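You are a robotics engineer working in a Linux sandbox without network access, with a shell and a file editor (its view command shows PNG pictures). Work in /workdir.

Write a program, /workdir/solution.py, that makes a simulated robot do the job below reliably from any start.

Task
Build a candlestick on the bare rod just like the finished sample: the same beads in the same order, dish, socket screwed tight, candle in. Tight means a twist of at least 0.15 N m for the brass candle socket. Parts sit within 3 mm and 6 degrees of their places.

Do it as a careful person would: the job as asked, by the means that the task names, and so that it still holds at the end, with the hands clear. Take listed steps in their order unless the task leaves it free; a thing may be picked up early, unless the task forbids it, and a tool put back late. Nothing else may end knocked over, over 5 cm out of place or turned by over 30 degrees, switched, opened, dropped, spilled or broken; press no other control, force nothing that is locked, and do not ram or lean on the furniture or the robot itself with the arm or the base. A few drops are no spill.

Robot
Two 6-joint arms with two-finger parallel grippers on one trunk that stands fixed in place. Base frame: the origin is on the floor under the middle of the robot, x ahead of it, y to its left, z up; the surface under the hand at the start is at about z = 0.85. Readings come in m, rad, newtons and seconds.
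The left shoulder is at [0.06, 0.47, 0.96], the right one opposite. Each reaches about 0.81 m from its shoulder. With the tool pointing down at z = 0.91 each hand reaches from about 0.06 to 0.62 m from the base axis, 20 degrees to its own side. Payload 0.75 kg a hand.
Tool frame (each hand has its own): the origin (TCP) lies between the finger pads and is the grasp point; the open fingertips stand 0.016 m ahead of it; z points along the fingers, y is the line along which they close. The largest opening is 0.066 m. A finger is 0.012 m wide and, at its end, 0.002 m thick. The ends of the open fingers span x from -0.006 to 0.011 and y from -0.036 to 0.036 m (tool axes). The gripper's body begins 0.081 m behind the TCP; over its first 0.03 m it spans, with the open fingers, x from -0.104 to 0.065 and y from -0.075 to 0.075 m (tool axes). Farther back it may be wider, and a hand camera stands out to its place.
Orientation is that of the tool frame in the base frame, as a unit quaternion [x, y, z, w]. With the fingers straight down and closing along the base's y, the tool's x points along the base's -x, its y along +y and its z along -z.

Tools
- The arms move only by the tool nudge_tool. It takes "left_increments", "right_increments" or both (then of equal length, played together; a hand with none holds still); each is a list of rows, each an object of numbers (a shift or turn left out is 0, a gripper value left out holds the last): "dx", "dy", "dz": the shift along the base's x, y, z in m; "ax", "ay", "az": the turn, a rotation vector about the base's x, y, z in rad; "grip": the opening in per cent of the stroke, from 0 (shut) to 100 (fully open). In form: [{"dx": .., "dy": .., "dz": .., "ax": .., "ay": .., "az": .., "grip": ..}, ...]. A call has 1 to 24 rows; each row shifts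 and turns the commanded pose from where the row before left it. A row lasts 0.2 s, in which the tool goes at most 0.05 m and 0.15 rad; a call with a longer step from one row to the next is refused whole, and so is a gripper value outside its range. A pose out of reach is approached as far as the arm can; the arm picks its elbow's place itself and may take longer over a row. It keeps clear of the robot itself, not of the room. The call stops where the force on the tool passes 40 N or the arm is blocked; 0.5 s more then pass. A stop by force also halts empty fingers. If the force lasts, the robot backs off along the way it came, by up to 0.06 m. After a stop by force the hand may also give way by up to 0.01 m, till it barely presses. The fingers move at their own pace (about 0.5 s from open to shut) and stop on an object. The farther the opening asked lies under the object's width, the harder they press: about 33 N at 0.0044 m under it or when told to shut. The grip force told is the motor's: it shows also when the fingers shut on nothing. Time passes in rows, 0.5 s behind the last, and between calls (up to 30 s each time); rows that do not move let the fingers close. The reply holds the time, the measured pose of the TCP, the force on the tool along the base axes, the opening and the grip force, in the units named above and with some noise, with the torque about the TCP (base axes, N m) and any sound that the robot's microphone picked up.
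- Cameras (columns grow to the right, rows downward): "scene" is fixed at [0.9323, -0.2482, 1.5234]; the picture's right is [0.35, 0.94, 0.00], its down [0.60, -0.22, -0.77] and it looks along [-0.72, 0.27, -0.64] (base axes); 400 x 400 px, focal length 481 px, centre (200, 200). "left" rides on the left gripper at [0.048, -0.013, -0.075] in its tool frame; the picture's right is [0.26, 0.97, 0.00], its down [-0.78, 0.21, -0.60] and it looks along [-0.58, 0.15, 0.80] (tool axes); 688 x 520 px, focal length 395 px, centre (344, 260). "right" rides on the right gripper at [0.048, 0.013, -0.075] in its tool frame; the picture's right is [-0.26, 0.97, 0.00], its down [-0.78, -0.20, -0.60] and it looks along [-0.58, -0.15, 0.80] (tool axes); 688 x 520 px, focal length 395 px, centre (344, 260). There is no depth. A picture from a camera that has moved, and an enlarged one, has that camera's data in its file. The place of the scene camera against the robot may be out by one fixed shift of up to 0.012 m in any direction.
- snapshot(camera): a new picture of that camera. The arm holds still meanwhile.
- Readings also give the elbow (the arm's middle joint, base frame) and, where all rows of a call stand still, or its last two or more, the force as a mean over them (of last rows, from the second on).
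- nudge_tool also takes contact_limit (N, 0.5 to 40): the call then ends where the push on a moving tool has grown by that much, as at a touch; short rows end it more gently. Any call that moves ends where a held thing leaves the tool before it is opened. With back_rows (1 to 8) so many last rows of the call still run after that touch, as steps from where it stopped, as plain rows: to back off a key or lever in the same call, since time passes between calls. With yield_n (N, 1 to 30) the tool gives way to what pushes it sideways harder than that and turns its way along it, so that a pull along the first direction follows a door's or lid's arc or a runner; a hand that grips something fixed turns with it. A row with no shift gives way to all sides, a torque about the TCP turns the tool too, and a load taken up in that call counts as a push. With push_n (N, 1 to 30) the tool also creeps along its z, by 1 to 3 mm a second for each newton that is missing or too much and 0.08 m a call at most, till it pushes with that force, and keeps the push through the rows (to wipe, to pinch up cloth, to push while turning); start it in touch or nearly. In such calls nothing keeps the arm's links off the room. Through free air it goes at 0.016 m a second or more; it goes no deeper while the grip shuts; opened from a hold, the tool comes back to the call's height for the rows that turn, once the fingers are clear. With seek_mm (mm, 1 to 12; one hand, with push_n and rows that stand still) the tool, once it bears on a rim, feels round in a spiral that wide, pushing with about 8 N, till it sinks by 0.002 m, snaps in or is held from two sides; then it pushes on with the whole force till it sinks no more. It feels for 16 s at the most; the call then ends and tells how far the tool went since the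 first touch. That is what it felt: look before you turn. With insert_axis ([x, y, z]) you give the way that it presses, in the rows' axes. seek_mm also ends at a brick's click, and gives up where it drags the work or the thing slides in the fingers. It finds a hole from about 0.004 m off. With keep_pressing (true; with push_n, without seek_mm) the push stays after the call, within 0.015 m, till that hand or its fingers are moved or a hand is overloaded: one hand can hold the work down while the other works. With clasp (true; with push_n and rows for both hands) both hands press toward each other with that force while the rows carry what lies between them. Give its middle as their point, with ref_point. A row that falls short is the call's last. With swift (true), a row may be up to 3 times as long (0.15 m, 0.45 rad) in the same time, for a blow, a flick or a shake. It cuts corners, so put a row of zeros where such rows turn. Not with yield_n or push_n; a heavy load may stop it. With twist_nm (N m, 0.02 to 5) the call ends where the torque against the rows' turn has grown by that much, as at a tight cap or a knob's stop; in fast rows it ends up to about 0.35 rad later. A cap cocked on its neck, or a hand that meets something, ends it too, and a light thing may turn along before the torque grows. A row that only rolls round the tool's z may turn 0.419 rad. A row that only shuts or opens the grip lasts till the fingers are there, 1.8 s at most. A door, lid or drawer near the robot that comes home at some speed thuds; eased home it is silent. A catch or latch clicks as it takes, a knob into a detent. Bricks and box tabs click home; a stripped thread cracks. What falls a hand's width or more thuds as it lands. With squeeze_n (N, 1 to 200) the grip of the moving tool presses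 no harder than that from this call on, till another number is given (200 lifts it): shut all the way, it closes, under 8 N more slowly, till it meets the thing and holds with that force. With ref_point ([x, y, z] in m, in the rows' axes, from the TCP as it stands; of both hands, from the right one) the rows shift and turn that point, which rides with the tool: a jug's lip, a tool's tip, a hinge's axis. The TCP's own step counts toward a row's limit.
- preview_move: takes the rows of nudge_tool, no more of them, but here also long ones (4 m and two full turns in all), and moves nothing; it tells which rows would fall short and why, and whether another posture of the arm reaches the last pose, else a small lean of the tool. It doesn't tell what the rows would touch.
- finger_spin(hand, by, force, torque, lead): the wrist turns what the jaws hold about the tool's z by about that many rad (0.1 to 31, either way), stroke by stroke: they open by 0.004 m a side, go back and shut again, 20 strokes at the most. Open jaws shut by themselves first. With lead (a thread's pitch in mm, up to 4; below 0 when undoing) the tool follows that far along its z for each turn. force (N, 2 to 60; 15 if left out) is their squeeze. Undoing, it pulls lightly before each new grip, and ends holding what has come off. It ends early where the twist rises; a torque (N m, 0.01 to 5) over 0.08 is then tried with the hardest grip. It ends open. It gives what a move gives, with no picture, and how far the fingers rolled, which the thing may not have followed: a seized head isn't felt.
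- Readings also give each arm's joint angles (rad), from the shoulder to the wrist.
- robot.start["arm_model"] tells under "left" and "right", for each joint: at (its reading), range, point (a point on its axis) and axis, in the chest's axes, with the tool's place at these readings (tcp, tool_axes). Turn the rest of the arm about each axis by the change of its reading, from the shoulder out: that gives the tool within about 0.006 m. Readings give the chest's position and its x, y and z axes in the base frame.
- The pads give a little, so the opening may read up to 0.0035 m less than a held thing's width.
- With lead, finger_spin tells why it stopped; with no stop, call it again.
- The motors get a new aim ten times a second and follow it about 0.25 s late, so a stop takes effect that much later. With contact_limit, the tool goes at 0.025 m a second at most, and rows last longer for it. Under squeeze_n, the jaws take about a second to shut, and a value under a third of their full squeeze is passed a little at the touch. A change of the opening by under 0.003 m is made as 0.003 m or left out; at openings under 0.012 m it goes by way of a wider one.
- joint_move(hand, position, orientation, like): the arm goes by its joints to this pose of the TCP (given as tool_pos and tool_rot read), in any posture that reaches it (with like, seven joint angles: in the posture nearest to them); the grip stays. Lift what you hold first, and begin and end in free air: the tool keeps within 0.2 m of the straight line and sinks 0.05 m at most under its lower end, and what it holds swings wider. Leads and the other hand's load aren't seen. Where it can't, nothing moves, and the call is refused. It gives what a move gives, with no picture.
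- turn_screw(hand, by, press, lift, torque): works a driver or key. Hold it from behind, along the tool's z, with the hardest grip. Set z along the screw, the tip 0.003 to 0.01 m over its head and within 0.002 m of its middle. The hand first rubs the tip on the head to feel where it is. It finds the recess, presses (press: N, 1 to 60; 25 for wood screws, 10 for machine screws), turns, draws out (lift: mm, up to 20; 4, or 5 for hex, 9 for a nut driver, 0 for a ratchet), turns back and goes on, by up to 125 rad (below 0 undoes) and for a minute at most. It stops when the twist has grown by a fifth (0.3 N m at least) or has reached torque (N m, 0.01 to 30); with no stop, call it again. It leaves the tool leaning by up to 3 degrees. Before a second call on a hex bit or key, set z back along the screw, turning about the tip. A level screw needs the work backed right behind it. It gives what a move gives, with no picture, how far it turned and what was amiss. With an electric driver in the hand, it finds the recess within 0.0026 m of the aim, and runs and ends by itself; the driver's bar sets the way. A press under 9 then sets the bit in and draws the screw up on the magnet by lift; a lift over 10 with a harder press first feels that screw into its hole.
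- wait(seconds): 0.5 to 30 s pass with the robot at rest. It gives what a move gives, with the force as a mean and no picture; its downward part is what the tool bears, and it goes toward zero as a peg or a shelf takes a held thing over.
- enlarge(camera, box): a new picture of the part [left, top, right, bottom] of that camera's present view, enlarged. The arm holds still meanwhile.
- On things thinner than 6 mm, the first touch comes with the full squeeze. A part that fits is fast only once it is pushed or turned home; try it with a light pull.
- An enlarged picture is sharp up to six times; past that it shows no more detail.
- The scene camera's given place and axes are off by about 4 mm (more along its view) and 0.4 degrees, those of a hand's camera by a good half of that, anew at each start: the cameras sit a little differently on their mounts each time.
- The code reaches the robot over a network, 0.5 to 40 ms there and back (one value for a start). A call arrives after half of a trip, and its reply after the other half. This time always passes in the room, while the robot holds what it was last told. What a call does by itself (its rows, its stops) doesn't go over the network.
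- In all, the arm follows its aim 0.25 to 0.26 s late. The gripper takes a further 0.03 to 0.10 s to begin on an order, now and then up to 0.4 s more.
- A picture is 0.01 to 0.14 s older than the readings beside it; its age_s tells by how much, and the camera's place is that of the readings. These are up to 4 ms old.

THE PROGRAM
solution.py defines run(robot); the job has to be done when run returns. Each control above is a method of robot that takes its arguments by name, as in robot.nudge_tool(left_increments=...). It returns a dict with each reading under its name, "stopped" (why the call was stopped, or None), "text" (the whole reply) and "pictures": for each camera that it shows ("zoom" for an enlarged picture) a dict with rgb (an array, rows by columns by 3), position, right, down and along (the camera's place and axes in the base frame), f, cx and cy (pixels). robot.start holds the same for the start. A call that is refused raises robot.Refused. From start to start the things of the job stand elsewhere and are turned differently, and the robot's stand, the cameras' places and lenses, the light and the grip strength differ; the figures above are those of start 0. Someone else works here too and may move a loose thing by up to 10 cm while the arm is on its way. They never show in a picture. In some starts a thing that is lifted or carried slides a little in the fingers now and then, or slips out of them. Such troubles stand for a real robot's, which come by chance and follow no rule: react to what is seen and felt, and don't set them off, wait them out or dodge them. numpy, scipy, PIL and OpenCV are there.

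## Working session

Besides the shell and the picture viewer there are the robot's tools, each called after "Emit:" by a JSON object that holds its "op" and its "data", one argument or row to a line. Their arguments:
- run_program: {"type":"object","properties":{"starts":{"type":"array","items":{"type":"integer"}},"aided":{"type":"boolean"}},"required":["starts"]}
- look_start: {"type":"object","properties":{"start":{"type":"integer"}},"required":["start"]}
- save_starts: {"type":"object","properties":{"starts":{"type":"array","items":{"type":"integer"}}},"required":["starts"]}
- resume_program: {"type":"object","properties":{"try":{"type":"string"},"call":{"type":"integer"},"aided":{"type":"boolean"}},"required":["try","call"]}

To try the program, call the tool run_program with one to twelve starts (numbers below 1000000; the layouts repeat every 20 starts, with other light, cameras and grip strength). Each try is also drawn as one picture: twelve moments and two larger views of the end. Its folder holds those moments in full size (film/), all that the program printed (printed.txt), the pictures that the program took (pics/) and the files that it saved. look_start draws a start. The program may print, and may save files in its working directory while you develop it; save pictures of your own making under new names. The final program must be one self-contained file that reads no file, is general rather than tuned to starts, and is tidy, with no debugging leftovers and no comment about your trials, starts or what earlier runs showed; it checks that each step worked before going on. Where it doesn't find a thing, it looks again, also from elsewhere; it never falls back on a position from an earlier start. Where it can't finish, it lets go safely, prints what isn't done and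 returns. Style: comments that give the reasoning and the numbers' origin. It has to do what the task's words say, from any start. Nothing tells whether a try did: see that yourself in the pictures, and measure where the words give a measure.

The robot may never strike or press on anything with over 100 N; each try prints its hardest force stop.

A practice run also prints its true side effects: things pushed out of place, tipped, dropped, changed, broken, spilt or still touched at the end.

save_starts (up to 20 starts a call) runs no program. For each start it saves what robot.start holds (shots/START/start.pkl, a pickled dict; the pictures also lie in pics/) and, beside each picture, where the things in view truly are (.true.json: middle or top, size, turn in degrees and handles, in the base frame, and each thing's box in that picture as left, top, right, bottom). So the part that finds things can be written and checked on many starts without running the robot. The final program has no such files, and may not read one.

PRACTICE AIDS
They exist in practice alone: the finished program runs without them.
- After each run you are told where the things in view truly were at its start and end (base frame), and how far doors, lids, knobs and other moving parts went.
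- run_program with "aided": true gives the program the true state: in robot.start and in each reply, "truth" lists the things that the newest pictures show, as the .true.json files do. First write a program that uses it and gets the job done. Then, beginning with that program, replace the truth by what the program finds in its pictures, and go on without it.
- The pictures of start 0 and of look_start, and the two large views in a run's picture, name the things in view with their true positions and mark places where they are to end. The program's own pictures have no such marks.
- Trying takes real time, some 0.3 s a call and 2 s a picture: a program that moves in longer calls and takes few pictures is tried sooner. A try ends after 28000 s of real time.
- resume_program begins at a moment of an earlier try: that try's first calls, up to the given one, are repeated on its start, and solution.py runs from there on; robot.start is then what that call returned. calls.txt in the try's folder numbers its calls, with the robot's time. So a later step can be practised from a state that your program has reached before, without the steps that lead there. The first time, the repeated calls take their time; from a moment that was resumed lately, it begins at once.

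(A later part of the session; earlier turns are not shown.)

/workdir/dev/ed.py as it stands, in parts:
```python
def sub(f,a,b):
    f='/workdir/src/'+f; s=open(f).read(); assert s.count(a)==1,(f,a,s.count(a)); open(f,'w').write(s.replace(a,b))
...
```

```bash
cd /workdir && sed -n 32,160p src/p1_parts.py; sed -n 1,119p src/p2_vision.py
```

```text
class Shape:
    """A convex solid of revolution whose origin is the middle of its axis."""

    def __init__(self, profile, rings=(), grip=None):
        profile = np.array(profile, float) * MM
        self.height = profile[:, 1].max()
        self.radius = profile[:, 0].max()
        self.profile = profile - [0, self.height / 2]
        # Sharp circles inside the outline: radius, height, face (1 top, -1 bottom, 0 side), is a hole.
        self.rings = [(r * MM, z * MM - self.height / 2, face, hole) for r, z, face, hole in rings]
        # Height over its bottom at which the fingers take it.
        self.grip = self.height / 2 if grip is None else grip * MM
        # What they close on: its width, how far it lies to their left of the axis, and their room on each side.
        self.width, self.aside, self.play = 2 * self.radius, 0.0, 0.01
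        self.reversible = np.allclose(self.profile[::-1] * [1, -1], self.profile)
        self.rolls = self.height > self.radius      # a flatter part drops on a face
        self.lands_on_head = self.profile[-1, 0] > 0.01 and not self.reversible

    def rest(self, axis):
        """The height of its middle when it lies on the table with this axis."""
        return TABLE + np.max(self.profile @ [flat(axis), -axis[2]])

    def taken(self, **changes):
        """The same shape, taken in another way."""
        other = copy.copy(self)
        vars(other).update(changes)
        return other


def rounded(radius, height, bulge, reach=90.0):
    """Profile whose side is an elliptic arc that stands out by `bulge`."""
    a = np.radians(np.linspace(-reach, reach, 17))
    return np.c_[radius - bulge * (1 - np.cos(a)), height / 2 * (1 + np.sin(a) / np.sin(a[-1]))]


def bead(profile, grip=None):
    top = max(z for _, z in profile)
    return Shape(profile, [(3.6, top, 1, True), (3.6, 0, -1, True)], grip)


BALL = bead(rounded(15.5, 26, 14.7, 60.4))
RING = bead(rounded(24.45, 15, 6.9, 85))
SHAPES = {
    "teal": bead([(24.2, 0), (24.95, 0.7), (24.95, 8.9), (12.9, 20)], grip=4.5),
    "yellow": BALL, "green": BALL, "blue": BALL,
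    "purple": RING, "red": RING,
    "pink": bead([(15.9, 0), (16.9, 1), (16.9, 20), (15.9, 21)]),
    "black": bead([(22.3, 0), (23.4, 1.1), (23.4, 10.9), (22.3, 12)]),
    "orange": bead([(11.9, 0), (22, 5.9), (22, 14.1), (11.9, 20)]),
    "dish": Shape([(27.4, 0), (27.85, 0.5), (27.85, 8.2)],
                  [(3.5, 3, 1, False), (24.3, 8.2, 1, False), (27.85, 8.2, 0, False)]),
    "socket": Shape([(8.5, 0), (13.55, 6.2), (13.75, 30)],
                    [(10.9, 28.8, 1, True), (4, 0, -1, True), (13.75, 30, 0, False), (13.55, 6.2, 0, False)], 18),
    "candle": Shape([(8.2, 0), (10.45, 2.3), (10.45, 68), (7.8, 76.3), (2.5, 80)], grip=40),
    "foot": Shape([(51.5, 0), (51.9, 2), (51.9, 14.9), (50.5, 17), (30, 22), (10, 24)]),
    "cup": Shape([(26, 0), (38.5, 83)]),
    "block": Shape([(30, 0), (30, 24)]),
}
BEADS = ("teal", "green", "blue", "purple", "red", "pink", "orange", "yellow", "black")
GREY = ("black", "foot")

# To get a part out from among other things, the fingers open no wider than twice the arm's error,
# and take the candle near an end, or the dish by its wall with one fingertip just over its floor.
CRAMPED = {kind: [shape.taken(play=0.004)] for kind, shape in SHAPES.items()}
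CRAMPED["candle"] += [SHAPES["candle"].taken(play=0.004, grip=grip) for grip in (0.012, 0.062)]
CRAMPED["dish"] += [SHAPES["dish"].taken(grip=0.0108, width=0.0035, aside=aside) for aside in (0.0261, -0.0261)]

# Colour of each kind once the table is balanced to white: ranges of hue (degrees),
# saturation and brightness, as they appear in sun and shade.
COLOURS = {
    "teal": ((160, 190), (0.22, 1), (0.12, 2)),
    "yellow": ((37, 56), (0.42, 1), (0.45, 2)),
    "green": ((90, 135), (0.2, 1), (0.12, 2)),
    "blue": ((212, 238), (0.28, 1), (0.15, 2)),
    "purple": ((248, 285), (0.18, 1), (0.15, 2)),
    "red": ((-6, 8), (0.35, 1), (0.25, 2)),
    "pink": ((-38, -11), (0.18, 1), (0.3, 2)),
    "orange": ((10, 23.5), (0.45, 1), (0.45, 2)),
    "black": (None, (0, 0.14), (0.1, 0.52)),
    "dish": ((185, 250), (0.04, 0.2), (0.2, 0.9)),
    "foot": (None, (0, 0.28), (0.2, 0.85)),
    "socket": ((30, 50), (0.55, 1), (0.12, 2)),
    "rod": ((30, 52), (0.45, 1), (0.15, 2)),
    "far rod": ((30, 60), (0.15, 1), (0.15, 2)),        # two pixels wide, it blends with what is behind
    "candle": ((33, 62), (0.09, 0.33), (0.45, 2)),
    "cup": ((22, 34), (0.3, 0.8), (0.15, 0.95)),
    "block": ((28, 38), (0.33, 0.55), (0.35, 1.0)),
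}


def grid(xs, ys, zs):
    return np.array(list(itertools.product(xs, ys, zs)), float)


def unit(v):
    v = np.asarray(v, float)
    return v / np.maximum(np.linalg.norm(v, axis=-1, keepdims=True), 1e-12)


def turn(vector):
    return Rotation.from_rotvec(vector).as_matrix()


def rotvec(R):
    return Rotation.from_matrix(R).as_rotvec()


def across(axis):
    """Two unit vectors at right angles to the axis and to each other."""
    e = unit(np.cross(axis, [1, 0, 0] if abs(axis[0]) < 0.9 else [0, 1, 0]))
    return e, np.cross(axis, e)


def angle(a, b):
    return float(np.arccos(np.clip(unit(a) @ unit(b), -1, 1)))


def flat(v):
    """Length of a vector's horizontal part."""
    return float(np.hypot(v[0], v[1]))


# ----------------------------------------------------------------------------------------
# Seeing: colour tells what a thing is, its outline fitted to the edges tells where it is.
# ----------------------------------------------------------------------------------------

def white_of(rgb):
    """The table's colour in a picture: the brightest fifth of its pale pixels. A cast tints it by up to 30 %."""
    rgb = rgb.astype(np.float32)
    low, high = rgb.min(2), rgb.max(2)
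    plain = (high - low < 0.45 * high) & (high < 253)
    return np.median(rgb[plain & (low >= np.percentile(low[plain], 80))], axis=0)


def within(x, low, high, soft):
    """1 inside a range, falling to 0 over `soft` across each of its ends."""
    return np.clip(np.minimum(x - low, high - x) / soft + 0.5, 0, 1)


def pick(image, pixels):
    """An image's values at fractional pixels (an array of n x m x 2)."""
    pixels = np.asarray(pixels, np.float32)
    return cv2.remap(image, pixels[..., 0], pixels[..., 1], cv2.INTER_LINEAR,
                     borderMode=cv2.BORDER_CONSTANT, borderValue=0)


class View:
    """A picture with its camera; R has the picture's right, down and along as columns."""

    def __init__(self, picture, camera, read):
        self.camera, self.read = camera, read
        self.t, self.R = camera.camera_pose(*read)
        self.f, self.centre = picture["f"], np.array([picture["cx"], picture["cy"]]) - 0.5
        # The colour cast stays, but each picture has its own exposure. Only a picture that is
        # nearly all table is dimmed, and by under a third, so a darker "white" isn't the table.
        balanced = picture["rgb"] / camera.white
        level = max(0.7, np.percentile(balanced[::3, ::3].min(axis=2), 90))
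        self.rgb = cv2.GaussianBlur((balanced / level).astype(np.float32), (0, 0), 0.7)
        self.size = np.array(self.rgb.shape[1::-1])
        self.hsv = cv2.cvtColor(self.rgb, cv2.COLOR_RGB2HSV)
        # Edges are sought in brightness and two colour differences. Colour weighs more,
        # since shadows make edges in brightness alone.
        self.tone = cv2.transform(self.rgb, np.float32([[.33, .33, .33], [1.3, -1.3, 0], [0, 1.3, -1.3]]))
        self.free = np.ones(self.rgb.shape[:2], np.float32)     # 0 where the view is blocked
        self.likeness = {}
        self.keep()

    def keep(self):
        """What is marked as blocked so far stays so."""
        self.kept = self.free.copy()

    def clear(self):
        self.free[:] = self.kept

    def project(self, points):
        local = (np.asarray(points) - self.t) @ self.R
        return self.centre + self.f * local[..., :2] / np.maximum(local[..., 2:], 0.003)

    def depth(self, point):
        return (point - self.t) @ self.R[:, 2]

    def shows(self, point, margin=0.0):
        u = self.project(point)
        return self.depth(point) > 0.02 and bool(np.all((u > margin) & (u < self.size - margin)))

    def block(self, points, margin=0):
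        """Marks the convex body spanned by these points as standing in the way."""
        if self.depth(points).min() < 0.005:
            return
        hull = cv2.convexHull(np.clip(self.project(points), -9000, 9000).astype(np.int32))
        cv2.fillConvexPoly(self.free, hull, 0)
        if margin:
            cv2.polylines(self.free, [hull], True, 0, int(2 * margin) + 1)

    def like(self, kind):
        """How well each pixel's colour suits a kind of thing, from 0 to 1."""
        if kind not in self.likeness:
            hue, sat, val = COLOURS[kind]
            h, s, v = cv2.split(self.hsv)
            p = within(s, sat[0] or -1, sat[1] + (sat[1] == 1), 0.02 + 0.15 * sat[0])
            p *= within(v, *val, 0.08)
            if hue:
                off = (h - np.mean(hue) + 180) % 360 - 180
                p *= within(np.abs(off), -99, np.ptp(hue) / 2, 2 + 0.1 * np.ptp(hue))
            self.likeness[kind] = p.astype(np.float32)
        return self.likeness[kind]


def circles(profile, centre, axis, count=72):
    """Points on the circles (radius, height) around an axis: circles x count x 3."""
    e, g = across(axis)
    a = np.linspace(0, 2 * np.pi, count, endpoint=False)[:, None]
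    profile = np.asarray(profile)
    return centre + profile[:, 1, None, None] * axis + profile[:, 0, None, None] * (np.cos(a) * e + np.sin(a) * g)


def border(view, points, count):
    """Evenly spaced points on the outline of a convex body, and its normals in the picture."""
    u = view.project(points)
    order = cv2.convexHull(u.astype(np.float32), returnPoints=False)[:, 0]
    order = np.r_[order, order[0]]
    sides = np.diff(u[order], axis=0)
    length = np.r_[0, np.cumsum(np.linalg.norm(sides, axis=1))]
    at = (np.arange(count) + 0.5) / count * length[-1]
    i = np.searchsorted(length, at) - 1
    part = ((at - length[i]) / (length[i + 1] - length[i]))[:, None]
    return points[order[i]] * (1 - part) + points[order[i + 1]] * part, unit(sides[i][:, ::-1] * [1, -1])


OUTLINE, HOLE, CREASE = 0, 1, 2


def model_edges(view, shape, centre, axis, inner):
    """Where a shape should show edges: points in space, normals in the picture, sorts."""
    parts = [border(view, circles(shape.profile, centre, axis).reshape(-1, 3), 110) + (OUTLINE,)]
    for r, z, face, hole in shape.rings if inner else ():
        ring, eye = circles([(r, z)], centre, axis)[0], unit(view.t - centre - z * axis)
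        points, normals = border(view, ring, 24 if r < 0.005 else 48)
        if face == 0:                   # on the side: its nearer part shows
            shown = unit(points - centre - z * axis) @ unit(eye - axis * (eye @ axis)) > 0.3
            parts.append((points[shown], normals[shown], CREASE))
```

```bash
cd /workdir && cat dev/final.sh && grep -n -B3 -A3 "CRAMPED" src/p1_parts.py | head -60
```

```text
#!/bin/bash
cd /workdir; python3 - <<'P'
import glob,re
parts=[''.join(l for l in open(f) if '#DEV' not in l).strip('\n') for f in sorted(glob.glob('src/p*.py'))]
text=parts[0]
for p in parts[1:]: text+=('\n\n' if text.endswith('"""') else '\n\n\n')+p
open('solution.py','w').write(text+'\n')
P
python3 -m py_compile solution.py; wc solution.py
93-
94-# To get a part out from among other things, the fingers open no wider than twice the arm's error,
95-# and take the candle near an end, or the dish by its wall with one fingertip just over its floor.
96:CRAMPED = {kind: [shape.taken(play=0.004)] for kind, shape in SHAPES.items()}
97:CRAMPED["candle"] += [SHAPES["candle"].taken(play=0.004, grip=grip) for grip in (0.012, 0.062)]
98:CRAMPED["dish"] += [SHAPES["dish"].taken(grip=0.0108, width=0.0035, aside=aside) for aside in (0.0261, -0.0261)]
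99-
100-# Colour of each kind once the table is balanced to white: ranges of hue (degrees),
101-# saturation and brightness, as they appear in sun and shade.
```

```bash
cd /workdir && sed -n 1,100p src/p1_parts.py
```

```text
import collections
import contextlib
import copy
import functools
import itertools

import cv2
import numpy as np
from scipy.spatial.transform import Rotation

MM = 0.001
UP, DOWN = np.array([0.0, 0.0, 1.0]), np.array([0.0, 0.0, -1.0])
TABLE = 0.85                    # the surface's height, from the robot's description
HANDS = ("left", "right")


class Setback(Exception):
    """A step didn't work out; it is to be tried anew after a fresh look."""


class Lost(Setback):
    """The candlestick isn't where it was last seen."""


class GiveUp(Exception):
    """The job can't be finished."""


# ----------------------------------------------------------------------------------------
# The parts: all are solids of revolution. Sizes in mm, measured in close-up pictures.
# ----------------------------------------------------------------------------------------

class Shape:
    """A convex solid of revolution whose origin is the middle of its axis."""

    def __init__(self, profile, rings=(), grip=None):
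        profile = np.array(profile, float) * MM
        self.height = profile[:, 1].max()
        self.radius = profile[:, 0].max()
        self.profile = profile - [0, self.height / 2]
        # Sharp circles inside the outline: radius, height, face (1 top, -1 bottom, 0 side), is a hole.
        self.rings = [(r * MM, z * MM - self.height / 2, face, hole) for r, z, face, hole in rings]
        # Height over its bottom at which the fingers take it.
        self.grip = self.height / 2 if grip is None else grip * MM
        # What they close on: its width, how far it lies to their left of the axis, and their room on each side.
        self.width, self.aside, self.play = 2 * self.radius, 0.0, 0.01
        self.reversible = np.allclose(self.profile[::-1] * [1, -1], self.profile)
        self.rolls = self.height > self.radius      # a flatter part drops on a face
        self.lands_on_head = self.profile[-1, 0] > 0.01 and not self.reversible

    def rest(self, axis):
        """The height of its middle when it lies on the table with this axis."""
        return TABLE + np.max(self.profile @ [flat(axis), -axis[2]])

    def taken(self, **changes):
        """The same shape, taken in another way."""
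        other = copy.copy(self)
        vars(other).update(changes)
        return other


def rounded(radius, height, bulge, reach=90.0):
    """Profile whose side is an elliptic arc that stands out by `bulge`."""
    a = np.radians(np.linspace(-reach, reach, 17))
    return np.c_[radius - bulge * (1 - np.cos(a)), height / 2 * (1 + np.sin(a) / np.sin(a[-1]))]


def bead(profile, grip=None):
    top = max(z for _, z in profile)
    return Shape(profile, [(3.6, top, 1, True), (3.6, 0, -1, True)], grip)


BALL = bead(rounded(15.5, 26, 14.7, 60.4))
RING = bead(rounded(24.45, 15, 6.9, 85))
SHAPES = {
    "teal": bead([(24.2, 0), (24.95, 0.7), (24.95, 8.9), (12.9, 20)], grip=4.5),
    "yellow": BALL, "green": BALL, "blue": BALL,
    "purple": RING, "red": RING,
    "pink": bead([(15.9, 0), (16.9, 1), (16.9, 20), (15.9, 21)]),
    "black": bead([(22.3, 0), (23.4, 1.1), (23.4, 10.9), (22.3, 12)]),
    "orange": bead([(11.9, 0), (22, 5.9), (22, 14.1), (11.9, 20)]),
    "dish": Shape([(27.4, 0), (27.85, 0.5), (27.85, 8.2)],
                  [(3.5, 3, 1, False), (24.3, 8.2, 1, False), (27.85, 8.2, 0, False)]),
    "socket": Shape([(8.5, 0), (13.55, 6.2), (13.75, 30)],
                    [(10.9, 28.8, 1, True), (4, 0, -1, True), (13.75, 30, 0, False), (13.55, 6.2, 0, False)], 18),
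    "candle": Shape([(8.2, 0), (10.45, 2.3), (10.45, 68), (7.8, 76.3), (2.5, 80)], grip=40),
    "foot": Shape([(51.5, 0), (51.9, 2), (51.9, 14.9), (50.5, 17), (30, 22), (10, 24)]),
    "cup": Shape([(26, 0), (38.5, 83)]),
    "block": Shape([(30, 0), (30, 24)]),
}
BEADS = ("teal", "green", "blue", "purple", "red", "pink", "orange", "yellow", "black")
GREY = ("black", "foot")

# To get a part out from among other things, the fingers open no wider than twice the arm's error,
# and take the candle near an end, or the dish by its wall with one fingertip just over its floor.
CRAMPED = {kind: [shape.taken(play=0.004)] for kind, shape in SHAPES.items()}
CRAMPED["candle"] += [SHAPES["candle"].taken(play=0.004, grip=grip) for grip in (0.012, 0.062)]
CRAMPED["dish"] += [SHAPES["dish"].taken(grip=0.0108, width=0.0035, aside=aside) for aside in (0.0261, -0.0261)]

# Colour of each kind once the table is balanced to white: ranges of hue (degrees),
```

```bash
cd /workdir && python3 - <<'P'
import sys
sys.path.insert(0,'dev')
from ed import *
sub('p1_parts.py',"# To get a part out from among other things, the fingers open no wider than twice the arm's error,\n","# To get a part out from among other things, the fingers leave only 4 mm a side (twice the arm's error),\n")
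P
dev/final.sh; awk 'length>120' solution.py; grep -nE "log\(|DEV|truth|MISS" solution.py; python3 dev/shadow.py; cp solution.py /tmp/solution_053.py
```

```text
  2434  16337 126348 solution.py
unused ['run', '__init__']
undefined set()
```

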